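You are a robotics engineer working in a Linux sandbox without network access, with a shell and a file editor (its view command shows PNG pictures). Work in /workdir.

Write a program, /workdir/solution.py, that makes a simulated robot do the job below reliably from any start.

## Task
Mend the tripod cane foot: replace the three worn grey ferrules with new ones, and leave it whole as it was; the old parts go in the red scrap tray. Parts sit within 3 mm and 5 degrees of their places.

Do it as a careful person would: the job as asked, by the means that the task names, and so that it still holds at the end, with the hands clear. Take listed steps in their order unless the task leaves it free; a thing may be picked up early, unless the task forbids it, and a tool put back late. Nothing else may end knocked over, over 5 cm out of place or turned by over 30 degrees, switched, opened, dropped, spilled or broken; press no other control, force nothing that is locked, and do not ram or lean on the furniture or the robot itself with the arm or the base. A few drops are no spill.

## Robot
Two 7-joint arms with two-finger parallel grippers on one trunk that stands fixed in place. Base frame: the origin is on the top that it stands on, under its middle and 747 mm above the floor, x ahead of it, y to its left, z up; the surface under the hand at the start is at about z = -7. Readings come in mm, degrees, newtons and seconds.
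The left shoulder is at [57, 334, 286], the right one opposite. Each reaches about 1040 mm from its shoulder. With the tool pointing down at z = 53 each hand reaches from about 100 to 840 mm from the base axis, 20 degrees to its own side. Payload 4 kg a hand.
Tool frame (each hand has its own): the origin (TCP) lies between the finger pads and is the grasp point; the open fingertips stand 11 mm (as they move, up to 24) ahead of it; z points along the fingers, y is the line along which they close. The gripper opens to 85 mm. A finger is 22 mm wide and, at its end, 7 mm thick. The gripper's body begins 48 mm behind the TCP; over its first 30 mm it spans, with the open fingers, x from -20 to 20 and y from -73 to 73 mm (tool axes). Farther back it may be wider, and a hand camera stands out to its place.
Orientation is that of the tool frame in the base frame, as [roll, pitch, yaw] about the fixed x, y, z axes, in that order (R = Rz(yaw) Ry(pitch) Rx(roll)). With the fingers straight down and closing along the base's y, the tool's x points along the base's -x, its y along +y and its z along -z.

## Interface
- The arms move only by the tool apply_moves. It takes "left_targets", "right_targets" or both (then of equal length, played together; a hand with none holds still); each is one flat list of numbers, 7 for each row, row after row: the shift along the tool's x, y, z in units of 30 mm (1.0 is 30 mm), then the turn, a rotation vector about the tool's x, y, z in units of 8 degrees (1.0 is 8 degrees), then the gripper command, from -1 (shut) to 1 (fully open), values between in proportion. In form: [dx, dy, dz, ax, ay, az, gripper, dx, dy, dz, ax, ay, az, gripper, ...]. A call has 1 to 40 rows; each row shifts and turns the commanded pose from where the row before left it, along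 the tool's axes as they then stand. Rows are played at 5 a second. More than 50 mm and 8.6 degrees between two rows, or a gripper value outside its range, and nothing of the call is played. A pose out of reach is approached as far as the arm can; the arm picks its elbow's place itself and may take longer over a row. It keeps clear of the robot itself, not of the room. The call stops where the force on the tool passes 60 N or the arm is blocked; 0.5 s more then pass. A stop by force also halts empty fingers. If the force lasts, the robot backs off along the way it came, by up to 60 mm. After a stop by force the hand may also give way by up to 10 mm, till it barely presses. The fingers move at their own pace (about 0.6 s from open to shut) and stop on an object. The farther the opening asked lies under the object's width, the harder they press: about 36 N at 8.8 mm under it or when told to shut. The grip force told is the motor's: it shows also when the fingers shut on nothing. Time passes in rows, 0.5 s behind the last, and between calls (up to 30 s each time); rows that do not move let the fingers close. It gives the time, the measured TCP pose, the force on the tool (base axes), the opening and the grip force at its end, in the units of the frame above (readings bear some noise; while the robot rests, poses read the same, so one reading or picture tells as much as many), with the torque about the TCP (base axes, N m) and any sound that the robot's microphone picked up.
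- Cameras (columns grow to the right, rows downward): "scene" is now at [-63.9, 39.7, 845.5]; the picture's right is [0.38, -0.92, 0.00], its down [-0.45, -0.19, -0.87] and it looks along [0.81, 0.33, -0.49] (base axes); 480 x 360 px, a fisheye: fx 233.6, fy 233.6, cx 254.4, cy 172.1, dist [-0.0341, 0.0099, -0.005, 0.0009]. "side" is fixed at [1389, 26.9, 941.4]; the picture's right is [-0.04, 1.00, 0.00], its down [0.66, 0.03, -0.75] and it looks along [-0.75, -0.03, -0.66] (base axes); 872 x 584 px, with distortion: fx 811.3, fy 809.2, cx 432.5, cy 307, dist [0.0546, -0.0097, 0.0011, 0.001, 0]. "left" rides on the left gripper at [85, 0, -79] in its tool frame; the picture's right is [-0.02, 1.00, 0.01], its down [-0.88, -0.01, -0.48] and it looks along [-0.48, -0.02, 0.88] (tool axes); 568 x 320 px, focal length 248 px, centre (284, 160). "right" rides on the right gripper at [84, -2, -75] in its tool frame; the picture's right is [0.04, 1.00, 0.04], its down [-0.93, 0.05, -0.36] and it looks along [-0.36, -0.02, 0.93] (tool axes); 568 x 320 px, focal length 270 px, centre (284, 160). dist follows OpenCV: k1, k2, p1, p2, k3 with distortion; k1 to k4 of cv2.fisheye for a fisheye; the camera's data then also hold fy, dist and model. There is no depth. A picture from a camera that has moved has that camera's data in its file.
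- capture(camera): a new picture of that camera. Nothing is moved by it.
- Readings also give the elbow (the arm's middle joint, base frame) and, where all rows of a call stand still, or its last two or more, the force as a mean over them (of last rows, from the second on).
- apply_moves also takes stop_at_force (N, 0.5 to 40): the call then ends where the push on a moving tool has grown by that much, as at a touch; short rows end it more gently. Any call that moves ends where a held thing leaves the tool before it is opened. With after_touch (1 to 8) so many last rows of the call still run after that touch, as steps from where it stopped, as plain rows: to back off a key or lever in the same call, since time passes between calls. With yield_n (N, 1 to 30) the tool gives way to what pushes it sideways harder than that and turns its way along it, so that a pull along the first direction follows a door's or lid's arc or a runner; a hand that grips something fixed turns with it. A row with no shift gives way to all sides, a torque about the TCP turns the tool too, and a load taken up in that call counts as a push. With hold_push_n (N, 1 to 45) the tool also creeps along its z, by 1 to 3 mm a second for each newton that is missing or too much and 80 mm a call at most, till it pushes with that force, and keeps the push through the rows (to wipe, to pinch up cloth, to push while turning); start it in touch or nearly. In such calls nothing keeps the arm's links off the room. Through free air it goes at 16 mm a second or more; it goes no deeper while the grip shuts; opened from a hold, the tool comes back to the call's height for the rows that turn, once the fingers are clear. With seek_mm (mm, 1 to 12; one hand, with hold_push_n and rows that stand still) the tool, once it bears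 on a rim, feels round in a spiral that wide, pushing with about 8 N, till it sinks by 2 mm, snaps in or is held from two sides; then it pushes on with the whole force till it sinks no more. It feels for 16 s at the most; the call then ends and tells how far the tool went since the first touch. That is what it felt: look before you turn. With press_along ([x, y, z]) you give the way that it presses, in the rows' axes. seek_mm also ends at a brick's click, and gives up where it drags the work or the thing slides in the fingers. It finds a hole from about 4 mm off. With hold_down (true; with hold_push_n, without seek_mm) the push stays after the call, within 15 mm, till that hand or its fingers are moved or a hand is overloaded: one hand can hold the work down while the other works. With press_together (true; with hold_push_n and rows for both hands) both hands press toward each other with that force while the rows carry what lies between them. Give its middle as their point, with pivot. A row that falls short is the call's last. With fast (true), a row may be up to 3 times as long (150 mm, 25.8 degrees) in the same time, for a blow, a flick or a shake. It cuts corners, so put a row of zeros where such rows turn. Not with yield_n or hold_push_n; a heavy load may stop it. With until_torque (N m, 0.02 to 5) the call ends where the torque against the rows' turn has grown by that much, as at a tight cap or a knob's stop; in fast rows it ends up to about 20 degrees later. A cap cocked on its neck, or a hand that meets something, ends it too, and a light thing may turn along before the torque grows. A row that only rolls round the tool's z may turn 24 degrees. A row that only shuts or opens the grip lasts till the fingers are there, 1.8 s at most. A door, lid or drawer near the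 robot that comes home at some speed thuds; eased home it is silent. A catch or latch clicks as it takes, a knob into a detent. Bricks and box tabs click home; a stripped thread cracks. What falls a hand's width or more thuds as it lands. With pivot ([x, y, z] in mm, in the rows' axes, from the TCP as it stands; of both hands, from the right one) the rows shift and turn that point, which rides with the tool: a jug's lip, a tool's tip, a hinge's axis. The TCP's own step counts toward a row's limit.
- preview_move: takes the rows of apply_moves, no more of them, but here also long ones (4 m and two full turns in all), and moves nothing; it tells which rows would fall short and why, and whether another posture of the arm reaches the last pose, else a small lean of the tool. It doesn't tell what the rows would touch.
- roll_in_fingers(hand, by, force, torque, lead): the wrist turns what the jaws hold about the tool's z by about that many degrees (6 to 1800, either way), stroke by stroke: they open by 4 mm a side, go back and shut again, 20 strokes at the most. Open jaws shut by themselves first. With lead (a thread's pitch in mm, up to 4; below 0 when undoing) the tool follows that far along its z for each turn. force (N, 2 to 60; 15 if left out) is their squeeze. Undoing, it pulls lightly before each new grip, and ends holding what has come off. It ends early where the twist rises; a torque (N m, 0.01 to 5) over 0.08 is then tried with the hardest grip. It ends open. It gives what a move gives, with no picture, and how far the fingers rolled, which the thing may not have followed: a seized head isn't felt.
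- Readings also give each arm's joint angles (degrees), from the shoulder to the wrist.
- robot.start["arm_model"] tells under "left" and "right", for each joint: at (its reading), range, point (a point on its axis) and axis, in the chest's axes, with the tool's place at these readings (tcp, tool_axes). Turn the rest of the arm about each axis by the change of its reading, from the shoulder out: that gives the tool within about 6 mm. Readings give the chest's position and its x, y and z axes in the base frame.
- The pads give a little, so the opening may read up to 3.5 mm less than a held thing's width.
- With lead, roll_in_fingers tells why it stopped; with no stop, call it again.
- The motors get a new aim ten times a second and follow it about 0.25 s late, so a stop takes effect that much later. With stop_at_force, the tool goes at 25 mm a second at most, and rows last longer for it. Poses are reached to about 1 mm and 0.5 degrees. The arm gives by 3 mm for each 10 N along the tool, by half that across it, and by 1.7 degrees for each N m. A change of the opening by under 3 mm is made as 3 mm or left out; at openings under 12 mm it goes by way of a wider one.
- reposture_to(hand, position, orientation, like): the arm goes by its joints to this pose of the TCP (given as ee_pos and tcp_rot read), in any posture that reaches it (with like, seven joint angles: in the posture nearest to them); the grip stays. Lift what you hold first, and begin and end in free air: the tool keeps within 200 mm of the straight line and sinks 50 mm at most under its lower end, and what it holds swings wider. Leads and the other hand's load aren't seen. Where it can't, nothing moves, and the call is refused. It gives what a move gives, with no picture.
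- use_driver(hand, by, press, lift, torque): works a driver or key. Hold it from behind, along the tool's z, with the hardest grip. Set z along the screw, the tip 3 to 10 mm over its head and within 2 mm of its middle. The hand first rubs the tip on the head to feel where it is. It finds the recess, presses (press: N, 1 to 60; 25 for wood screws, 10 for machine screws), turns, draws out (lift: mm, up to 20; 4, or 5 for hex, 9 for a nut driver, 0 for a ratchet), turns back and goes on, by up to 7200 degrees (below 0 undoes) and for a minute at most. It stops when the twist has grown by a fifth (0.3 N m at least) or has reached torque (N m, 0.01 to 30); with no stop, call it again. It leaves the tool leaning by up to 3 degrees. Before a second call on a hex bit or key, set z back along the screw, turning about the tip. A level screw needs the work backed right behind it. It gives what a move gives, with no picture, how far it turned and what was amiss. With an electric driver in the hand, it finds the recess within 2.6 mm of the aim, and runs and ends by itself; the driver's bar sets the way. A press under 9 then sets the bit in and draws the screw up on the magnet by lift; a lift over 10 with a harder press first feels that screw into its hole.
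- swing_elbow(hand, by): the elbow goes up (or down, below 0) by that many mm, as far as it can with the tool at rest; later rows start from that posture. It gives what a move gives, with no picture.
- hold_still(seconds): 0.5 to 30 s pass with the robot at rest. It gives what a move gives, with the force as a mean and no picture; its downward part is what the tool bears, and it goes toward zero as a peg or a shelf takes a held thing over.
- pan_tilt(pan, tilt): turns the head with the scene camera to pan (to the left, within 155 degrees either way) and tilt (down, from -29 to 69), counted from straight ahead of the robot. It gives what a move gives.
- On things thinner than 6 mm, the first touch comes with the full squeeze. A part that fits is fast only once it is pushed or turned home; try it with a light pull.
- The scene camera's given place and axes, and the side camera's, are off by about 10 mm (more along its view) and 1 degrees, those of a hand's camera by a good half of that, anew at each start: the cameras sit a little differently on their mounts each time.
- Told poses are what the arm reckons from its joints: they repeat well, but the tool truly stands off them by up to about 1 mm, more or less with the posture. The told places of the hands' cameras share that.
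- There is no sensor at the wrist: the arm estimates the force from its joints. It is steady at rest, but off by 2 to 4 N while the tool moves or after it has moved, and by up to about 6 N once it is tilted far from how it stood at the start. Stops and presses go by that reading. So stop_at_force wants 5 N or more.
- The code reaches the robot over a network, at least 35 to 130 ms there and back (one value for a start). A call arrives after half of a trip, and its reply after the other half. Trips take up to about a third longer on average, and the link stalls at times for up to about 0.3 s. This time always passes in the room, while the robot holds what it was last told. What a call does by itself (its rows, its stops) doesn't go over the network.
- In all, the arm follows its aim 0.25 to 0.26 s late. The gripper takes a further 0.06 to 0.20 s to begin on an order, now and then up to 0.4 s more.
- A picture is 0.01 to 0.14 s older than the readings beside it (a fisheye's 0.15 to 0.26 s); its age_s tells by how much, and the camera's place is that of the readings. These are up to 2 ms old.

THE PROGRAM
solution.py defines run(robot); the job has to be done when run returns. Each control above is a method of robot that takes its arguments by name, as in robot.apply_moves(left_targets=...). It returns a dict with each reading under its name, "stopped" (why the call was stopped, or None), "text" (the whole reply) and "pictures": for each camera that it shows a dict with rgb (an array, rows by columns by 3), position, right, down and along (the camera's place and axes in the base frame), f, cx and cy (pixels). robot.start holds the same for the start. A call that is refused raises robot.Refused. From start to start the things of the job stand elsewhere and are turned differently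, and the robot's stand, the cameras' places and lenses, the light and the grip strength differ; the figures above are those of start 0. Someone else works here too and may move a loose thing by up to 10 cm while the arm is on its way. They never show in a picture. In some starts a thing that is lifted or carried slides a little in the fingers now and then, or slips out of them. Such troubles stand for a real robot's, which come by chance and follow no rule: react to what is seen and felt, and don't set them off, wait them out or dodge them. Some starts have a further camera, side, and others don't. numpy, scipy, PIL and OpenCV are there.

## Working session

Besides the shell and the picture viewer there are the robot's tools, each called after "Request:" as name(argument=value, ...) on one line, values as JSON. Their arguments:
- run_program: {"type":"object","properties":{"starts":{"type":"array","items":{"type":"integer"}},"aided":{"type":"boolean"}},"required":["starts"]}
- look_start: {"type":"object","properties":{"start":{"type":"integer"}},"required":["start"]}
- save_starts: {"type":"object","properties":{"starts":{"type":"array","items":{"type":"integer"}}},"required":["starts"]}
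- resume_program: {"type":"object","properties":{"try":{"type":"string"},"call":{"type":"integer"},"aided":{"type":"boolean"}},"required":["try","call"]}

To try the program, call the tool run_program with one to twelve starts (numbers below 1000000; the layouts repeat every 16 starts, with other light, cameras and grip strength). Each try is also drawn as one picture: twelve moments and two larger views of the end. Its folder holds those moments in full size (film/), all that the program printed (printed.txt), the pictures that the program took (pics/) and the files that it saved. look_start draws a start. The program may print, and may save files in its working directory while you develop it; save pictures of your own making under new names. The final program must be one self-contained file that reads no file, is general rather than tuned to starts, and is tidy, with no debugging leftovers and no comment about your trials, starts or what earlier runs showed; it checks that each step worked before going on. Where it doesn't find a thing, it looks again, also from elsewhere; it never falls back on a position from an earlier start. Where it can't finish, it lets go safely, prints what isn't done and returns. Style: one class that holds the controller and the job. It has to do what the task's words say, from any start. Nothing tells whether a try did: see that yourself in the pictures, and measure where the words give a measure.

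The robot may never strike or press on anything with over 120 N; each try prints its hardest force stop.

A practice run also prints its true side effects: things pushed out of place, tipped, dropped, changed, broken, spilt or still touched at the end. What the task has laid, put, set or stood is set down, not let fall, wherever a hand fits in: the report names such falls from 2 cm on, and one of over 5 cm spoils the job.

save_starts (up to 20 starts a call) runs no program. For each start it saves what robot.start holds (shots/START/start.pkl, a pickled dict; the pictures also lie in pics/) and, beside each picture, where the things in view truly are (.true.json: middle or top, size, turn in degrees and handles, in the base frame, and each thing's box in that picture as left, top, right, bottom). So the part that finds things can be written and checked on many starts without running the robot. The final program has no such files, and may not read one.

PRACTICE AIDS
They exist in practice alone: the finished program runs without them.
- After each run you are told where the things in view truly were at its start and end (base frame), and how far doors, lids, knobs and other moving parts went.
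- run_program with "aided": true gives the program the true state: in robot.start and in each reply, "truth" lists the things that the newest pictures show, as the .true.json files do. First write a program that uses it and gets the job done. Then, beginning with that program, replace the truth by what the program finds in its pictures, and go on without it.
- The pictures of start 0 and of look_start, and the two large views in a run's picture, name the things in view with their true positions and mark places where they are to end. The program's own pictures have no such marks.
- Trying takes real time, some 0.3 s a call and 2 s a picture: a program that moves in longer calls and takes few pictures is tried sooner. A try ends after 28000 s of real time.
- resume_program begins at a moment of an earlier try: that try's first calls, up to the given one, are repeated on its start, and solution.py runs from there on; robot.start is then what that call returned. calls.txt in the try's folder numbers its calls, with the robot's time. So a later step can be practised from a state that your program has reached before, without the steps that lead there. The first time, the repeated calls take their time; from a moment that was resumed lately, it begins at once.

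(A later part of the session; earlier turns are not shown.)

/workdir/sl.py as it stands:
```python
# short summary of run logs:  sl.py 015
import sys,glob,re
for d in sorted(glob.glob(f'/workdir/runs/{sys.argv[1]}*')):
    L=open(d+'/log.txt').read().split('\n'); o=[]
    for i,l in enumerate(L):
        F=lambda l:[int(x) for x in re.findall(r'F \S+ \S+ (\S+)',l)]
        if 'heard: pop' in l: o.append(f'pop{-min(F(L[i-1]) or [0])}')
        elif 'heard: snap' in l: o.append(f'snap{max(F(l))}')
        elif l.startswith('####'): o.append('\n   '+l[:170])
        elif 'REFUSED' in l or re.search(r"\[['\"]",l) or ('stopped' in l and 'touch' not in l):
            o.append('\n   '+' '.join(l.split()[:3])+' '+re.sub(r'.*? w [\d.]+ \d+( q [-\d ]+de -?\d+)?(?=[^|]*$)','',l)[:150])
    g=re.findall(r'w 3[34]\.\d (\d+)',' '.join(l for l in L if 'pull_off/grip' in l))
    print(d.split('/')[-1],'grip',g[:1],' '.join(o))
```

Request:
run_program(starts=[1601,1612,1600,1602,1603,1606,1607,1608,1611,1613], aided=true)

```text
start 1601: the program crashed; ended at 37 s after 15 calls; force stops 0; side effects: none; picture: runs/015_start1601/film.png
truly, at the start (base frame, mm): new black ferrule middle [590.0, -79.0, 25.0], turned -125.0 degrees; new black ferrule middle [564.0, 72.0, 25.0], turned -4.0 degrees; new black ferrule middle [412.0, 219.0, 25.0], turned -22.0 degrees; worn grey ferrule middle [519.0, -94.0, 95.0], turned 102.0 degrees; worn grey ferrule middle [486.0, 67.0, 95.0], turned 102.0 degrees; worn grey ferrule middle [364.0, -42.0, 95.0], turned 102.0 degrees; scrap top [476.0, -228.0, 11.0], turned -73.0 degrees; tripod cane foot middle [433.0, -28.0, 56.0], turned 102.0 degrees; red scrap tray middle [476.0, -228.0, 22.0], turned -73.0 degrees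; cane repair board middle [457.0, -23.0, 17.0], turned 102.0 degrees; suction unit middle [565.0, -373.0, 55.0], turned 12.0 degrees; blue shorts middle [358.0, 405.0, 29.0], its own corners (two of the hem, then the upper outer ends) [[410.0, 407.0, -2.0], [379.0, 523.0, -2.0], [271.0, 514.0, 2.0], [276.0, 362.0, 0.0]], the middle of its top edge [324.0, 479.0, -2.0], 19% lying open; muscle stimulator middle [310.0, -426.0, 55.0], turned 12.0 degrees
truly, at the end (base frame, mm): new black ferrule middle [590.0, -79.0, 25.0], turned -125.0 degrees; new black ferrule middle [564.0, 72.0, 25.0], turned -4.0 degrees; new black ferrule middle [412.0, 219.0, 25.0], turned -22.0 degrees; worn grey ferrule middle [519.0, -94.0, 95.0], turned 102.0 degrees; worn grey ferrule middle [486.0, 67.0, 95.0], turned 102.0 degrees; worn grey ferrule middle [364.0, -42.0, 95.0], turned 102.0 degrees; scrap top [476.0, -228.0, 11.0], turned -73.0 degrees; tripod cane foot middle [433.0, -28.0, 56.0], turned 102.0 degrees; cane repair board middle [457.0, -23.0, 17.0], turned 102.0 degrees; red scrap tray middle [476.0, -228.0, 22.0], turned -73.0 degrees; blue shorts middle [358.0, 405.0, 29.0], its own corners (two of the hem, then the upper outer ends) [[410.0, 407.0, -2.0], [379.0, 523.0, -2.0], [271.0, 514.0, 2.0], [276.0, 362.0, 0.0]], the middle of its top edge [324.0, 479.0, -2.0], 19% lying open; muscle stimulator middle [310.0, -426.0, 55.0], turned 12.0 degrees; suction unit middle [565.0, -373.0, 55.0], turned 12.0 degrees; electrotherapy board middle [456.0, -488.0, 2.0], turned 12.0 degrees
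Traceback (most recent call last):
  File "solution.py", line 724, in run
    job.run()
    ~~~~~~~^^
  File "solution.py", line 658, in run
    self.survey()
    ~~~~~~~~~~~^^
  File "solution.py", line 492, in survey
    pics.append(self.look(hand, self.hub, distance, turn, lean))
                ~~~~~~~~~^^^^^^^^^^^^^^^^^^^^^^^^^^^^^^^^^^^^^^
  File "solution.py", line 456, in look
    self.enter(hand, poses[int(np.argmin([self.strain(hand, *pose) + 2 * i for i, pose in enumerate(poses)]))])
    ~~~~~~~~~~^^^^^^^^^^^^^^^^^^^^^^^^^^^^^^^^^^^^^^^^^^^^^^^^^^^^^^^^^^^^^^^^^^^^^^^^^^^^^^^^^^^^^^^^^^^^^^^^^
  File "solution.py", line 216, in enter
    self.travel(hand, goal)
    ~~~~~~~~~~~^^^^^^^^^^^^
  File "solution.py", line 194, in travel
    self.move(hand, *way)
    ~~~~~~~~~^^^^^^^^^^^^
  File "solution.py", line 138, in move
    raise Setback(f"the {hand} hand fell short of its goal")
<run_path>.Setback: the right hand fell short of its goal

start 1612: the program ran to its end; ended at 486 s after 317 calls; force stops 0; side effects: none; picture: runs/015_start1612/film.png
truly, at the start (base frame, mm): new black ferrule middle [643.0, 186.0, 20.0], turned -161.0 degrees; new black ferrule middle [564.0, 225.0, 20.0], turned 43.0 degrees; new black ferrule middle [381.0, 287.0, 20.0], turned -136.0 degrees; worn grey ferrule middle [599.0, 11.0, 90.0], turned 98.0 degrees; worn grey ferrule middle [578.0, 174.0, 90.0], turned 98.0 degrees; worn grey ferrule middle [448.0, 74.0, 90.0], turned 98.0 degrees; scrap top [611.0, -94.0, 5.0], turned 97.0 degrees; tripod cane foot middle [518.0, 83.0, 50.0], turned 98.0 degrees; muscle stimulator middle [367.0, -305.0, 50.0], turned 8.0 degrees; cane repair board middle [542.0, 86.0, 11.0], turned 98.0 degrees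; red scrap tray middle [611.0, -94.0, 16.0], turned 97.0 degrees; suction unit middle [625.0, -271.0, 50.0], turned 8.0 degrees
truly, at the end (base frame, mm): new black ferrule middle [577.0, 175.0, 90.0], turned -116.0 degrees; new black ferrule middle [599.0, 12.0, 90.0], turned 42.0 degrees; new black ferrule middle [447.0, 74.0, 90.0], turned -138.0 degrees; worn grey ferrule middle [656.0, -73.0, 24.0], turned 23.0 degrees; worn grey ferrule middle [564.0, -86.0, 24.0], turned 128.0 degrees; worn grey ferrule middle [609.0, -79.0, 24.0], turned 128.0 degrees; scrap top [612.0, -94.0, 5.0], turned 97.0 degrees; muscle stimulator middle [367.0, -305.0, 50.0], turned 8.0 degrees; green lead middle [490.0, -391.0, 5.0]; yellow lead middle [523.0, -412.0, 5.0]; electrotherapy board middle [508.0, -377.0, -4.0], turned 8.0 degrees; black lead middle [504.0, -443.0, 4.0]; red lead middle [520.0, -468.0, 4.0]; blue shorts middle [474.0, 521.0, 24.0], its own corners (two of the hem, then the upper outer ends) [[526.0, 519.0, -7.0], [504.0, 637.0, -7.0], [395.0, 635.0, -4.0], [389.0, 484.0, -6.0]], the middle of its top edge [446.0, 596.0, -7.0], 19% lying open; suction unit middle [625.0, -271.0, 50.0], turned 8.0 degrees; blue lead middle [525.0, -499.0, 4.0]
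317 end ['fast', 'fast', 'fast'] cpu 4

start 1600: the program ran to its end; ended at 312 s after 199 calls; force stops 0; side effects: none; picture: runs/015_start1600/film.png
truly, at the start (base frame, mm): new black ferrule middle [698.0, 190.0, 21.0], turned -128.0 degrees; new black ferrule middle [708.0, 73.0, 21.0], turned 115.0 degrees; new black ferrule middle [504.0, 135.0, 21.0], turned 67.0 degrees; worn grey ferrule middle [617.0, -87.0, 91.0], turned 92.0 degrees; worn grey ferrule middle [612.0, 77.0, 91.0], turned 92.0 degrees; worn grey ferrule middle [473.0, -9.0, 91.0], turned 92.0 degrees; scrap top [607.0, -198.0, 7.0], turned -97.0 degrees; tripod cane foot middle [543.0, -7.0, 52.0], turned 92.0 degrees; muscle stimulator middle [353.0, -378.0, 51.0], turned 2.0 degrees; blue shorts middle [546.0, 433.0, 25.0], its own corners (two of the hem, then the upper outer ends) [[597.0, 426.0, -6.0], [587.0, 545.0, -6.0], [478.0, 555.0, -2.0], [457.0, 405.0, -4.0]], the middle of its top edge [525.0, 511.0, -6.0], 19% lying open; red scrap tray middle [607.0, -198.0, 18.0], turned -97.0 degrees; cane repair board middle [568.0, -6.0, 13.0], turned 92.0 degrees; suction unit middle [613.0, -370.0, 51.0], turned 2.0 degrees; electrotherapy board middle [486.0, -464.0, -2.0], turned 2.0 degrees; green plug middle [283.0, -459.0, 10.0], turned 28.0 degrees; yellow lead middle [487.0, -503.0, 5.0]
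truly, at the end (base frame, mm): new black ferrule middle [662.0, 91.0, 21.0], turned -156.0 degrees; new black ferrule middle [708.0, 73.0, 21.0], turned 115.0 degrees; new black ferrule middle [473.0, -9.0, 91.0], turned 53.0 degrees; worn grey ferrule middle [657.0, -189.0, 25.0], turned 46.0 degrees; worn grey ferrule middle [613.0, 77.0, 91.0], turned 92.0 degrees; worn grey ferrule middle [609.0, -183.0, 25.0], turned 122.0 degrees; scrap top [607.0, -198.0, 7.0], turned -97.0 degrees; muscle stimulator middle [353.0, -378.0, 51.0], turned 2.0 degrees; suction unit middle [613.0, -370.0, 51.0], turned 2.0 degrees; blue shorts middle [546.0, 433.0, 25.0], its own corners (two of the hem, then the upper outer ends) [[597.0, 426.0, -6.0], [587.0, 545.0, -6.0], [478.0, 555.0, -2.0], [457.0, 405.0, -4.0]], the middle of its top edge [525.0, 511.0, -6.0], 19% lying open; electrotherapy board middle [486.0, -464.0, -2.0], turned 2.0 degrees; yellow lead middle [487.0, -503.0, 5.0]; black lead middle [481.0, -518.0, 7.0]; green lead middle [479.0, -522.0, 9.0]; red lead middle [488.0, -544.0, 5.0]; green plug middle [283.0, -459.0, 10.0], turned 28.0 degrees
181 SETBACK stopped in row 9 (left hand): the held thing left the tool; the commanded pose is now the measured one
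199 end ['fast', 'bare', 'worn'] cpu 3

start 1602: the program ran to its end; ended at 520 s after 335 calls; force stops 0; side effects: none; picture: runs/015_start1602/film.png
truly, at the start (base frame, mm): new black ferrule middle [591.0, 37.0, 22.0], turned -86.0 degrees; new black ferrule middle [612.0, 143.0, 22.0], turned -35.0 degrees; new black ferrule middle [522.0, 208.0, 22.0], turned -110.0 degrees; worn grey ferrule middle [546.0, -115.0, 92.0], turned 94.0 degrees; worn grey ferrule middle [534.0, 48.0, 92.0], turned 94.0 degrees; worn grey ferrule middle [398.0, -44.0, 92.0], turned 94.0 degrees; scrap top [487.0, -210.0, 8.0], turned -93.0 degrees; tripod cane foot middle [469.0, -39.0, 53.0], turned 94.0 degrees; cane repair board middle [493.0, -37.0, 14.0], turned 94.0 degrees; blue shorts middle [453.0, 401.0, 27.0], its own corners (two of the hem, then the upper outer ends) [[504.0, 396.0, -5.0], [489.0, 515.0, -5.0], [380.0, 520.0, -1.0], [365.0, 369.0, -3.0]], the middle of its top edge [429.0, 478.0, -5.0], 19% lying open; red scrap tray middle [487.0, -210.0, 19.0], turned -93.0 degrees; muscle stimulator middle [294.0, -417.0, 52.0], turned 4.0 degrees
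truly, at the end (base frame, mm): new black ferrule middle [535.0, 48.0, 92.0], turned -116.0 degrees; new black ferrule middle [546.0, -116.0, 92.0], turned -51.0 degrees; new black ferrule middle [399.0, -43.0, 92.0], turned -96.0 degrees; worn grey ferrule middle [535.0, -227.0, 26.0], turned 169.0 degrees; worn grey ferrule middle [440.0, -194.0, 26.0], turned 110.0 degrees; worn grey ferrule middle [487.0, -223.0, 26.0], turned 49.0 degrees; scrap top [487.0, -210.0, 8.0], turned -93.0 degrees; suction unit middle [553.0, -399.0, 52.0], turned 4.0 degrees; blue shorts middle [453.0, 401.0, 27.0], its own corners (two of the hem, then the upper outer ends) [[504.0, 396.0, -5.0], [489.0, 515.0, -5.0], [380.0, 520.0, -1.0], [365.0, 369.0, -3.0]], the middle of its top edge [429.0, 478.0, -5.0], 19% lying open; muscle stimulator middle [294.0, -417.0, 52.0], turned 4.0 degrees; green lead middle [439.0, -506.0, 7.0]; electrotherapy board middle [430.0, -497.0, -1.0], turned 4.0 degrees; red scrap tray middle [487.0, -210.0, 19.0], turned -93.0 degrees; yellow lead middle [418.0, -532.0, 7.0]; black lead middle [427.0, -582.0, 9.0]; yellow plug middle [635.0, -515.0, 11.0], turned -69.0 degrees
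335 end ['fast', 'fast', 'fast'] cpu 4

start 1603: the program ran to its end; ended at 479 s after 320 calls; force stops 0; side effects: none; picture: runs/015_start1603/film.png
truly, at the start (base frame, mm): new black ferrule middle [678.0, 20.0, 27.0], turned -23.0 degrees; new black ferrule middle [686.0, 138.0, 27.0], turned 102.0 degrees; new black ferrule middle [444.0, 110.0, 27.0], turned 158.0 degrees; worn grey ferrule middle [617.0, -55.0, 97.0], turned 100.0 degrees; worn grey ferrule middle [588.0, 107.0, 97.0], turned 100.0 degrees; worn grey ferrule middle [463.0, 0.0, 97.0], turned 100.0 degrees; scrap top [590.0, -166.0, 13.0], turned -83.0 degrees; muscle stimulator middle [401.0, -382.0, 57.0], turned 10.0 degrees; red scrap tray middle [590.0, -166.0, 24.0], turned -83.0 degrees; tripod cane foot middle [533.0, 13.0, 58.0], turned 100.0 degrees; suction unit middle [656.0, -335.0, 57.0], turned 10.0 degrees; cane repair board middle [556.0, 17.0, 19.0], turned 100.0 degrees; blue shorts middle [468.0, 448.0, 32.0], its own corners (two of the hem, then the upper outer ends) [[520.0, 449.0, 0.0], [492.0, 565.0, 0.0], [383.0, 558.0, 4.0], [385.0, 407.0, 2.0]], the middle of its top edge [436.0, 522.0, 0.0], 19% lying open
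truly, at the end (base frame, mm): new black ferrule middle [618.0, -56.0, 97.0], turned -23.0 degrees; new black ferrule middle [590.0, 106.0, 97.0], turned 103.0 degrees; new black ferrule middle [464.0, 0.0, 97.0], turned 158.0 degrees; worn grey ferrule middle [636.0, -146.0, 31.0], turned 70.0 degrees; worn grey ferrule middle [541.0, -158.0, 31.0], turned 130.0 degrees; worn grey ferrule middle [590.0, -152.0, 31.0], turned 161.0 degrees; scrap top [590.0, -166.0, 13.0], turned -83.0 degrees; muscle stimulator middle [401.0, -382.0, 57.0], turned 10.0 degrees; blue shorts middle [468.0, 448.0, 32.0], its own corners (two of the hem, then the upper outer ends) [[520.0, 449.0, 0.0], [492.0, 565.0, 0.0], [383.0, 558.0, 4.0], [385.0, 407.0, 2.0]], the middle of its top edge [436.0, 522.0, 0.0], 19% lying open; green lead middle [533.0, -445.0, 12.0]; electrotherapy board middle [545.0, -447.0, 4.0], turned 10.0 degrees; suction unit middle [656.0, -335.0, 57.0], turned 10.0 degrees; yellow lead middle [540.0, -498.0, 13.0]; black lead middle [568.0, -523.0, 14.0]; red lead middle [559.0, -528.0, 12.0]; green plug middle [319.0, -487.0, 16.0], turned 100.0 degrees
320 end ['fast', 'fast', 'fast'] cpu 4

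start 1606: the program ran to its end; ended at 546 s after 362 calls; force stops 0; side effects: none; picture: runs/015_start1606/film.png
truly, at the start (base frame, mm): new black ferrule middle [620.0, 105.0, 27.0], turned -30.0 degrees; new black ferrule middle [502.0, 128.0, 27.0], turned -21.0 degrees; new black ferrule middle [401.0, 133.0, 27.0], turned -130.0 degrees; worn grey ferrule middle [619.0, -120.0, 97.0], turned 95.0 degrees; worn grey ferrule middle [604.0, 44.0, 97.0], turned 95.0 degrees; worn grey ferrule middle [470.0, -50.0, 97.0], turned 95.0 degrees; scrap top [578.0, -231.0, 12.0], turned 102.0 degrees; tripod cane foot middle [540.0, -44.0, 57.0], turned 95.0 degrees; red scrap tray middle [578.0, -231.0, 23.0], turned 102.0 degrees; cane repair board middle [565.0, -42.0, 18.0], turned 95.0 degrees; muscle stimulator middle [372.0, -425.0, 57.0], turned 5.0 degrees; suction unit middle [631.0, -403.0, 57.0], turned 5.0 degrees; blue shorts middle [517.0, 395.0, 31.0], its own corners (two of the hem, then the upper outer ends) [[568.0, 391.0, 0.0], [551.0, 509.0, 0.0], [442.0, 513.0, 3.0], [430.0, 362.0, 1.0]], the middle of its top edge [492.0, 472.0, 0.0], 19% lying open
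truly, at the end (base frame, mm): new black ferrule middle [605.0, 43.0, 97.0], turned -30.0 degrees; new black ferrule middle [472.0, -53.0, 97.0], turned -34.0 degrees; new black ferrule middle [621.0, -120.0, 97.0], turned -158.0 degrees; worn grey ferrule middle [624.0, -209.0, 31.0], turned 65.0 degrees; worn grey ferrule middle [529.0, -229.0, 31.0], turned 140.0 degrees; worn grey ferrule middle [577.0, -217.0, 31.0], turned 4.0 degrees; scrap top [580.0, -232.0, 12.0], turned 102.0 degrees; muscle stimulator middle [372.0, -425.0, 57.0], turned 5.0 degrees; blue shorts middle [517.0, 395.0, 31.0], its own corners (two of the hem, then the upper outer ends) [[568.0, 391.0, 0.0], [551.0, 509.0, 0.0], [442.0, 513.0, 3.0], [430.0, 362.0, 1.0]], the middle of its top edge [492.0, 472.0, 0.0], 19% lying open; suction unit middle [631.0, -403.0, 57.0], turned 5.0 degrees; green lead middle [513.0, -510.0, 11.0]; electrotherapy board middle [510.0, -504.0, 3.0], turned 5.0 degrees; red scrap tray middle [580.0, -232.0, 23.0], turned 102.0 degrees; yellow lead middle [504.0, -539.0, 11.0]; black lead middle [515.0, -574.0, 11.0]; red lead middle [518.0, -594.0, 11.0]
362 end ['fast', 'fast', 'fast'] cpu 4

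start 1607: the program crashed; ended at 39 s after 16 calls; force stops 0; side effects: none; picture: runs/015_start1607/film.png
truly, at the start (base frame, mm): new black ferrule middle [612.0, -37.0, 24.0], turned 96.0 degrees; new black ferrule middle [485.0, 184.0, 24.0], turned -114.0 degrees; new black ferrule middle [377.0, 142.0, 24.0], turned 83.0 degrees; worn grey ferrule middle [550.0, -130.0, 94.0], turned 95.0 degrees; worn grey ferrule middle [535.0, 34.0, 94.0], turned 95.0 degrees; worn grey ferrule middle [401.0, -61.0, 94.0], turned 95.0 degrees; scrap top [486.0, -230.0, 9.0], turned -83.0 degrees; tripod cane foot middle [472.0, -54.0, 54.0], turned 95.0 degrees; red scrap tray middle [486.0, -230.0, 20.0], turned -83.0 degrees; cane repair board middle [496.0, -52.0, 15.0], turned 95.0 degrees; blue shorts middle [447.0, 385.0, 28.0], its own corners (two of the hem, then the upper outer ends) [[498.0, 381.0, -4.0], [481.0, 499.0, -4.0], [372.0, 502.0, 0.0], [360.0, 351.0, -2.0]], the middle of its top edge [421.0, 461.0, -4.0], 19% lying open; suction unit middle [563.0, -412.0, 54.0], turned 5.0 degrees; muscle stimulator middle [305.0, -436.0, 54.0], turned 5.0 degrees
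truly, at the end (base frame, mm): new black ferrule middle [612.0, -37.0, 24.0], turned 96.0 degrees; new black ferrule middle [485.0, 184.0, 24.0], turned -114.0 degrees; new black ferrule middle [377.0, 142.0, 24.0], turned 83.0 degrees; worn grey ferrule middle [550.0, -130.0, 94.0], turned 95.0 degrees; worn grey ferrule middle [535.0, 34.0, 94.0], turned 95.0 degrees; worn grey ferrule middle [401.0, -61.0, 94.0], turned 95.0 degrees; scrap top [486.0, -230.0, 9.0], turned -83.0 degrees; tripod cane foot middle [472.0, -54.0, 54.0], turned 95.0 degrees; red scrap tray middle [486.0, -230.0, 20.0], turned -83.0 degrees; blue shorts middle [447.0, 385.0, 28.0], its own corners (two of the hem, then the upper outer ends) [[498.0, 381.0, -4.0], [481.0, 499.0, -4.0], [372.0, 502.0, 0.0], [360.0, 351.0, -2.0]], the middle of its top edge [421.0, 461.0, -4.0], 19% lying open; cane repair board middle [496.0, -52.0, 15.0], turned 95.0 degrees; muscle stimulator middle [305.0, -436.0, 54.0], turned 5.0 degrees; suction unit middle [563.0, -412.0, 54.0], turned 5.0 degrees; electrotherapy board middle [442.0, -514.0, 0.0], turned 5.0 degrees; green lead middle [447.0, -524.0, 8.0]; yellow lead middle [449.0, -549.0, 8.0]
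Traceback (most recent call last):
  File "solution.py", line 724, in run
    job.run()
    ~~~~~~~^^
  File "solution.py", line 658, in run
    self.survey()
    ~~~~~~~~~~~^^
  File "solution.py", line 492, in survey
    pics.append(self.look(hand, self.hub, distance, turn, lean))
                ~~~~~~~~~^^^^^^^^^^^^^^^^^^^^^^^^^^^^^^^^^^^^^^
  File "solution.py", line 456, in look
    self.enter(hand, poses[int(np.argmin([self.strain(hand, *pose) + 2 * i for i, pose in enumerate(poses)]))])
    ~~~~~~~~~~^^^^^^^^^^^^^^^^^^^^^^^^^^^^^^^^^^^^^^^^^^^^^^^^^^^^^^^^^^^^^^^^^^^^^^^^^^^^^^^^^^^^^^^^^^^^^^^^^
  File "solution.py", line 216, in enter
    self.travel(hand, goal)
    ~~~~~~~~~~~^^^^^^^^^^^^
  File "solution.py", line 194, in travel
    self.move(hand, *way)
    ~~~~~~~~~^^^^^^^^^^^^
  File "solution.py", line 138, in move
    raise Setback(f"the {hand} hand fell short of its goal")
<run_path>.Setback: the right hand fell short of its goal

start 1608: the program ran to its end; ended at 501 s after 335 calls; force stops 0; side effects: none; picture: runs/015_start1608/film.png
truly, at the start (base frame, mm): new black ferrule middle [683.0, 157.0, 10.0], turned -179.0 degrees; new black ferrule middle [636.0, 93.0, 20.0], turned -128.0 degrees; new black ferrule middle [466.0, 167.0, 20.0], turned 86.0 degrees; worn grey ferrule middle [557.0, -66.0, 90.0], turned 88.0 degrees; worn grey ferrule middle [562.0, 98.0, 90.0], turned 88.0 degrees; worn grey ferrule middle [418.0, 21.0, 90.0], turned 88.0 degrees; scrap top [499.0, -187.0, 5.0], turned -90.0 degrees; tripod cane foot middle [489.0, 18.0, 50.0], turned 88.0 degrees; blue shorts middle [517.0, 457.0, 24.0], its own corners (two of the hem, then the upper outer ends) [[567.0, 447.0, -7.0], [564.0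, 567.0, -7.0], [456.0, 583.0, -4.0], [426.0, 434.0, -6.0]], the middle of its top edge [501.0, 537.0, -7.0], 19% lying open; red scrap tray middle [499.0, -187.0, 16.0], turned -90.0 degrees; muscle stimulator middle [277.0, -340.0, 50.0], turned -2.0 degrees; cane repair board middle [513.0, 18.0, 11.0], turned 88.0 degrees; suction unit middle [537.0, -348.0, 50.0], turned -2.0 degrees
truly, at the end (base frame, mm): new black ferrule middle [558.0, -66.0, 90.0], turned 166.0 degrees; new black ferrule middle [561.0, 98.0, 90.0], turned -174.0 degrees; new black ferrule middle [417.0, 19.0, 90.0], turned 72.0 degrees; worn grey ferrule middle [548.0, -202.0, 24.0], turned -166.0 degrees; worn grey ferrule middle [449.0, -172.0, 24.0], turned 149.0 degrees; worn grey ferrule middle [499.0, -173.0, 24.0], turned 13.0 degrees; scrap top [499.0, -187.0, 5.0], turned -90.0 degrees; suction unit middle [537.0, -348.0, 50.0], turned -2.0 degrees; blue shorts middle [517.0, 457.0, 24.0], its own corners (two of the hem, then the upper outer ends) [[567.0, 447.0, -7.0], [564.0, 567.0, -7.0], [456.0, 583.0, -4.0], [426.0, 434.0, -6.0]], the middle of its top edge [501.0, 537.0, -7.0], 19% lying open; green lead middle [406.0, -430.0, 4.0]; yellow lead middle [396.0, -459.0, 6.0]; electrotherapy board middle [405.0, -434.0, -4.0], turned -2.0 degrees; muscle stimulator middle [277.0, -340.0, 50.0], turned -2.0 degrees; black lead middle [411.0, -498.0, 8.0]; yellow plug middle [579.0, -471.0, 8.0], turned -118.0 degrees; red lead middle [402.0, -525.0, 4.0]
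335 end ['fast', 'fast', 'fast'] cpu 4

start 1611: the program ran to its end; ended at 522 s after 341 calls; force stops 0; side effects: none; picture: runs/015_start1611/film.png
truly, at the start (base frame, mm): new black ferrule middle [700.0, 115.0, 23.0], turned 144.0 degrees; new black ferrule middle [666.0, 54.0, 23.0], turned 138.0 degrees; new black ferrule middle [428.0, 212.0, 23.0], turned -64.0 degrees; worn grey ferrule middle [590.0, -56.0, 93.0], turned 86.0 degrees; worn grey ferrule middle [601.0, 107.0, 93.0], turned 86.0 degrees; worn grey ferrule middle [454.0, 36.0, 93.0], turned 86.0 degrees; scrap top [506.0, -151.0, 8.0], turned -94.0 degrees; red scrap tray middle [506.0, -151.0, 19.0], turned -94.0 degrees; tripod cane foot middle [525.0, 31.0, 53.0], turned 86.0 degrees; blue shorts middle [571.0, 468.0, 27.0], its own corners (two of the hem, then the upper outer ends) [[621.0, 456.0, -4.0], [623.0, 575.0, -4.0], [516.0, 596.0, -1.0], [480.0, 449.0, -3.0]], the middle of its top edge [558.0, 548.0, -4.0], 19% lying open; muscle stimulator middle [298.0, -319.0, 53.0], turned -4.0 degrees; suction unit middle [558.0, -338.0, 53.0], turned -4.0 degrees; cane repair board middle [549.0, 29.0, 14.0], turned 86.0 degrees; green lead middle [422.0, -416.0, 7.0]; electrotherapy board middle [421.0, -418.0, -1.0], turned -4.0 degrees; yellow lead middle [414.0, -456.0, 7.0]
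truly, at the end (base frame, mm): new black ferrule middle [603.0, 109.0, 93.0], turned 129.0 degrees; new black ferrule middle [592.0, -55.0, 93.0], turned 123.0 degrees; new black ferrule middle [456.0, 37.0, 93.0], turned -65.0 degrees; worn grey ferrule middle [557.0, -139.0, 27.0], turned 36.0 degrees; worn grey ferrule middle [461.0, -132.0, 27.0], turned 101.0 degrees; worn grey ferrule middle [509.0, -138.0, 27.0], turned 56.0 degrees; scrap top [508.0, -150.0, 8.0], turned -94.0 degrees; suction unit middle [558.0, -338.0, 53.0], turned -4.0 degrees; green lead middle [422.0, -416.0, 7.0]; electrotherapy board middle [421.0, -418.0, -1.0], turned -4.0 degrees; blue shorts middle [571.0, 468.0, 27.0], its own corners (two of the hem, then the upper outer ends) [[621.0, 456.0, -4.0], [623.0, 575.0, -4.0], [516.0, 596.0, -1.0], [480.0, 449.0, -3.0]], the middle of its top edge [558.0, 548.0, -4.0], 19% lying open; yellow lead middle [414.0, -456.0, 7.0]; muscle stimulator middle [298.0, -319.0, 53.0], turned -4.0 degrees; black lead middle [419.0, -487.0, 13.0]; red lead middle [419.0, -498.0, 7.0]; blue lead middle [413.0, -540.0, 7.0]
341 end ['fast', 'fast', 'fast'] cpu 4

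start 1613: the program ran to its end; ended at 537 s after 342 calls; force stops 0; side effects: none; picture: runs/015_start1613/film.png
truly, at the start (base frame, mm): new black ferrule middle [616.0, -100.0, 23.0], turned 174.0 degrees; new black ferrule middle [595.0, 44.0, 23.0], turned -70.0 degrees; new black ferrule middle [343.0, 171.0, 23.0], turned 108.0 degrees; worn grey ferrule middle [548.0, -79.0, 93.0], turned 98.0 degrees; worn grey ferrule middle [525.0, 83.0, 93.0], turned 98.0 degrees; worn grey ferrule middle [396.0, -18.0, 93.0], turned 98.0 degrees; scrap top [488.0, -196.0, 8.0], turned -85.0 degrees; red scrap tray middle [488.0, -196.0, 19.0], turned -85.0 degrees; tripod cane foot middle [466.0, -8.0, 53.0], turned 98.0 degrees; suction unit middle [575.0, -361.0, 53.0], turned 8.0 degrees; cane repair board middle [490.0, -4.0, 14.0], turned 98.0 degrees; muscle stimulator middle [318.0, -397.0, 53.0], turned 8.0 degrees; blue shorts middle [419.0, 430.0, 27.0], its own corners (two of the hem, then the upper outer ends) [[471.0, 428.0, -4.0], [448.0, 546.0, -4.0], [339.0, 543.0, -1.0], [334.0, 392.0, -3.0]], the middle of its top edge [390.0, 505.0, -4.0], 19% lying open
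truly, at the end (base frame, mm): new black ferrule middle [528.0, 82.0, 93.0], turned 144.0 degrees; new black ferrule middle [547.0, -81.0, 93.0], turned -87.0 degrees; new black ferrule middle [397.0, -16.0, 93.0], turned 103.0 degrees; worn grey ferrule middle [538.0, -205.0, 27.0], turned 161.0 degrees; worn grey ferrule middle [440.0, -186.0, 27.0], turned 131.0 degrees; worn grey ferrule middle [489.0, -183.0, 27.0], turned 158.0 degrees; scrap top [489.0, -196.0, 8.0], turned -85.0 degrees; suction unit middle [575.0, -361.0, 53.0], turned 8.0 degrees; blue shorts middle [419.0, 430.0, 27.0], its own corners (two of the hem, then the upper outer ends) [[471.0, 428.0, -4.0], [448.0, 546.0, -4.0], [339.0, 543.0, -1.0], [334.0, 392.0, -3.0]], the middle of its top edge [390.0, 505.0, -4.0], 19% lying open; muscle stimulator middle [318.0, -397.0, 53.0], turned 8.0 degrees; green lead middle [458.0, -483.0, 8.0]; electrotherapy board middle [459.0, -468.0, -1.0], turned 8.0 degrees; yellow lead middle [472.0, -511.0, 7.0]; red scrap tray middle [489.0, -196.0, 19.0], turned -85.0 degrees; black lead middle [473.0, -548.0, 8.0]; red lead middle [472.0, -559.0, 7.0]
82 SETBACK a new ferrule is not where it was
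342 end ['fast', 'fast', 'fast'] cpu 5
```

```bash
cd /workdir; python sl.py 015
```

```text
015_start1600 grip ['67'] pop18 snap24 pop18 
   181 t287 slide_on/travel/move  stopped in row 9 (left hand): the held thing left the tool ['heard: thud'] 
   #### SETBACK stopped in row 9 (left hand): the held thing left the tool; the commanded pose is now the measured one 
   #### end ['fast', 'bare', 'worn'] cpu 3
015_start1601 grip [] 
   15 t37 survey/look/enter/travel/move   ['right hand out of reach, approached as far as the arm can: row 7 (row 7: joint 4 at its end (1 is at the shoulder); short by 13.0 mm and 4.0 degre
015_start1602 grip ['29'] 
   15 t37 survey/look/enter/travel/move   ['right hand out of reach, approached as far as the arm can: row 7 (row 7: joint 4 at its end (1 is at the shoulder); short by 6.0 mm and 2.0 degree 
   34 t68 survey/look/enter/travel/move   ['left hand out of reach, approached as far as the arm can: row 7 (row 7: joint 4 at its end (1 is at the shoulder); short by 5.0 mm and 1.0 degrees pop22 snap30 pop21 snap21 pop17 snap33 
   #### end ['fast', 'fast', 'fast'] cpu 4
015_start1603 grip ['75'] pop14 snap34 pop6 snap26 pop10 snap26 
   #### end ['fast', 'fast', 'fast'] cpu 4
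015_start1606 grip ['83'] pop33 snap43 pop39 snap34 pop39 snap33 
   #### end ['fast', 'fast', 'fast'] cpu 4
015_start1607 grip [] 
   16 t39 survey/look/enter/travel/move   ['right hand out of reach, approached as far as the arm can: row 7 (row 7: joint 4 at its end (1 is at the shoulder); short by 9.0 mm and 3.0 degree
015_start1608 grip ['48'] 
   15 t37 survey/look/enter/travel/move   ['right hand out of reach, approached as far as the arm can: row 7 (row 7: joint 4 at its end (1 is at the shoulder); short by 3.0 mm and 1.0 degree pop21 snap25 pop22 snap38 pop21 snap38 
   #### end ['fast', 'fast', 'fast'] cpu 4
015_start1611 grip ['71'] pop15 snap31 pop34 snap38 pop22 snap36 
   #### end ['fast', 'fast', 'fast'] cpu 4
015_start1612 grip ['36'] pop8 snap16 pop6 snap22 pop8 snap18 
   #### end ['fast', 'fast', 'fast'] cpu 4
015_start1613 grip ['68'] 
   15 t38 survey/look/enter/travel/move   ['right hand out of reach, approached as far as the arm can: row 7 (row 7: joint 4 at its end (1 is at the shoulder); short by 4.0 mm and 2.0 degree pop4 
   #### SETBACK a new ferrule is not where it was 
   109 t180 slide_on/grip  stopped in row 2 (right hand): the held thing left the tool  snap23 pop8 snap18 pop9 snap20 
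   #### end ['fast', 'fast', 'fast'] cpu 5
```

```bash
cd /workdir; cat > caps.py <<'E'
import pickle,glob,numpy as np,cv2
from scipy.spatial.transform import Rotation as Rot
def load(f):
    c=pickle.load(open(f,'rb')); c['pic']['rgb']=cv2.imdecode(c['pic']['rgb'],1); c['file']=f; h=c['hand']
    c['p']=np.array(c['now'][h+'_ee_pos']); c['R']=Rot.from_euler('xyz',c['now'][h+'_tcp_rot'],degrees=True).as_matrix(); return c
def caps(d): return [load(f) for f in sorted(glob.glob(d+'/cap_*.pkl'))]
def mosaic(ims,cols,name='/workdir/m0.png',gamma=.8):
    H=max(i.shape[0] for i in ims); W=max(i.shape[1] for i in ims)
    ims=[np.pad(i,((0,H-i.shape[0]),(0,W-i.shape[1]),(0,0))) for i in ims]; ims+=[ims[0]*0]*(-len(ims)%cols)
    im=np.vstack([np.hstack(ims[i:i+cols]) for i in range(0,len(ims),cols)])
    cv2.imwrite(name,(255*(im[...,::-1]/255.)**gamma).astype('u1'))
E
python - <<'E'
from caps import *
for d in sorted(glob.glob('runs/01[345]*')):
    o=[];prev=None
    for c in caps(d):
        h=c['hand']; held=c['state']['held'][h]
        if held is None: prev=None; continue
        T=[t for t in c['truth'] if 'ferrule' in t['name'] and np.linalg.norm(t['centre']-c['p'])<45]
        if T:
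            dv=c['R'].T@(T[0]['centre']-c['p']); 
            if prev is None: prev=held[0]-18.6*held[1]
            if np.linalg.norm(dv-prev)>2.2: o.append((c['n'],T[0]['name'][0],(dv-prev).round(1).tolist(),T[0]['tilt']))
    print(d[5:],o)
E
sed -n '78,84p;104,113p' runs/015_start1613/log.txt | cut -c1-200; sed -n '174,184p' runs/015_start1600/log.txt | cut -c1-200
```

```text
013_start14 []
014_start1 []
014_start10 [(81, 'n', [2.2, 0.7, 0.6], 0)]
014_start12 []
014_start4 [(274, 'n', [-1.7, 0.5, 3.1], 0), (276, 'n', [-2.2, -0.1, 3.3], 1)]
014_start5 []
014_start9 []
015_start1600 []
015_start1601 []
015_start1602 []
015_start1603 []
015_start1606 []
015_start1607 []
015_start1608 []
015_start1611 [(76, 'w', [-1.2, -0.1, 2.6], 44), (80, 'w', [-0.0, 0.1, 3.4], 1)]
015_start1612 [(159, 'w', [-1.5, -2.2, -1.3], 0), (269, 'n', [-0.3, -0.3, 3.6], 0), (271, 'n', [0.2, 0.1, 2.9], 0), (273, 'n', [0.3, 0.3, 2.9], 1), (275, 'n', [-0.6, -0.7, 3.6], 1)]
015_start1613 [(184, 'w', [-0.9, 0.3, 2.9], 1), (275, 'w', [-0.7, -0.6, 2.5], 1)]
78 discard/see right [('w', 548, -80, 93, 0), ('w', 526, 83, 93, 0)]
79 t138 slide_on/aim_at/travel/move r p 349.4 145.5 176.8 r 180 -20 105 F 1 -1 2 w 50.1 0 q 12 56 -76 89 51 59 13 de 24  
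80 slide_on/aim_at/see right [('w', 548, -80, 93, 0), ('w', 526, 83, 93, 0)]
81 t139 slide_on/aim_at/move r p 345.8 161.2 88.1 r -180 -20 105 F 2 1 1 w 50.1 0  
82 slide_on/aim_at/see right [('w', 548, -80, 93, 0), ('w', 526, 83, 93, 0)]
#### SETBACK a new ferrule is not where it was
83 see left [('w', 548, -80, 93, 0), ('w', 526, 83, 93, 0)]
103 slide_on/aim_at/see right [('w', 548, -80, 93, 0), ('w', 526, 83, 93, 0)]
104 t171 slide_on/aim_at/move r p 392.8 214.4 88.2 r -180 -20 90 F 1 -2 0 w 50.1 0  
105 slide_on/aim_at/see right [('w', 548, -80, 93, 0), ('w', 526, 83, 93, 0)]
106 t172 slide_on/aim_at/move r p 389.6 217.8 78.3 r -180 -20 90 F 1 -1 2 w 50.1 0  
107 t177 slide_on/aim_at/feel r p 390.3 223.2 43.3 r -180 -20 90 F 1 -0 1 w 50.1 0  
108 t178 slide_on/aim_at/move r p 391.3 222.6 43.2 r 180 -20 90 F 1 -0 1 w 50.1 0  
109 t180 slide_on/grip r p 392.2 223.0 42.8 r 180 -20 90 F 0 -1 3 w 31.6 7 stopped in row 2 (right hand): the held thing left the tool 
110 slide_on/see right [('w', 548, -80, 93, 0), ('w', 526, 83, 93, 0)]
111 t181 slide_on/move r p 392.6 212.9 102.0 r 180 -20 90 F 0 0 -2 w 31.6 4  
112 slide_on/in_hand/see right [('n', 393, 216, 82, 1), ('w', 548, -80, 93, 0), ('w', 526, 83, 93, 0)]
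174 t277 slide_on/aim_at/move l p 691.6 196.2 76.0 r 180 -20 -45 F 0 1 0 w 49.9 0  
175 t281 slide_on/aim_at/feel l p 696.5 192.6 41.3 r 180 -20 -45 F -0 -1 3 w 49.9 0  
176 t281 slide_on/aim_at/move l p 695.6 191.7 41.8 r -180 -20 -45 F 1 -1 1 w 49.9 0  
177 t283 slide_on/grip l p 695.5 191.6 41.9 r -180 -20 -45 F 1 -1 1 w 31.2 6  
178 slide_on/see left [('n', 473, -9, 91, 0), ('w', 613, 77, 91, 0)]
179 t284 slide_on/move l p 688.4 198.6 101.1 r -180 -20 -45 F 1 -3 0 w 31.2 6  
180 slide_on/in_hand/see left [('n', 691, 197, 80, 0), ('n', 473, -9, 91, 0), ('w', 613, 77, 91, 0)]
181 t287 slide_on/travel/move l p 559.0 115.6 237.6 r -180 -20 -55 F 3 -0 0 w 29.2 0 q -25 56 -89 90 60 69 -11 de -8 stopped in row 9 (left hand): the held thing left the tool ['heard: thud']
#### SETBACK stopped in row 9 (left hand): the held thing left the tool; the commanded pose is now the measured one
182 see left [('n', 662, 91, 21, 180), ('n', 473, -9, 91, 0), ('w', 613, 77, 91, 0)]
183 t288 let_go/grip l p 559.1 115.8 237.2 r -180 -20 -55 F 3 -1 -0 w 50.3 0  
```

```bash
cd /workdir; python - <<'E'
from caps import *
ims=[]
for k,d in enumerate(['014_start4','015_start1602','015_start1606','015_start1608','015_start1613']):
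    C=[c for c in caps('runs/'+d) if c['where'].startswith('slide_on') and c['state']['held'][c['hand']] is not None]
    C=C[6*(k%3):6*(k%3)+6]
    ims+=[C[i]['pic']['rgb'] for i in (2,3,5)]
mosaic(ims,3)
E
```

```text
(no output)
```

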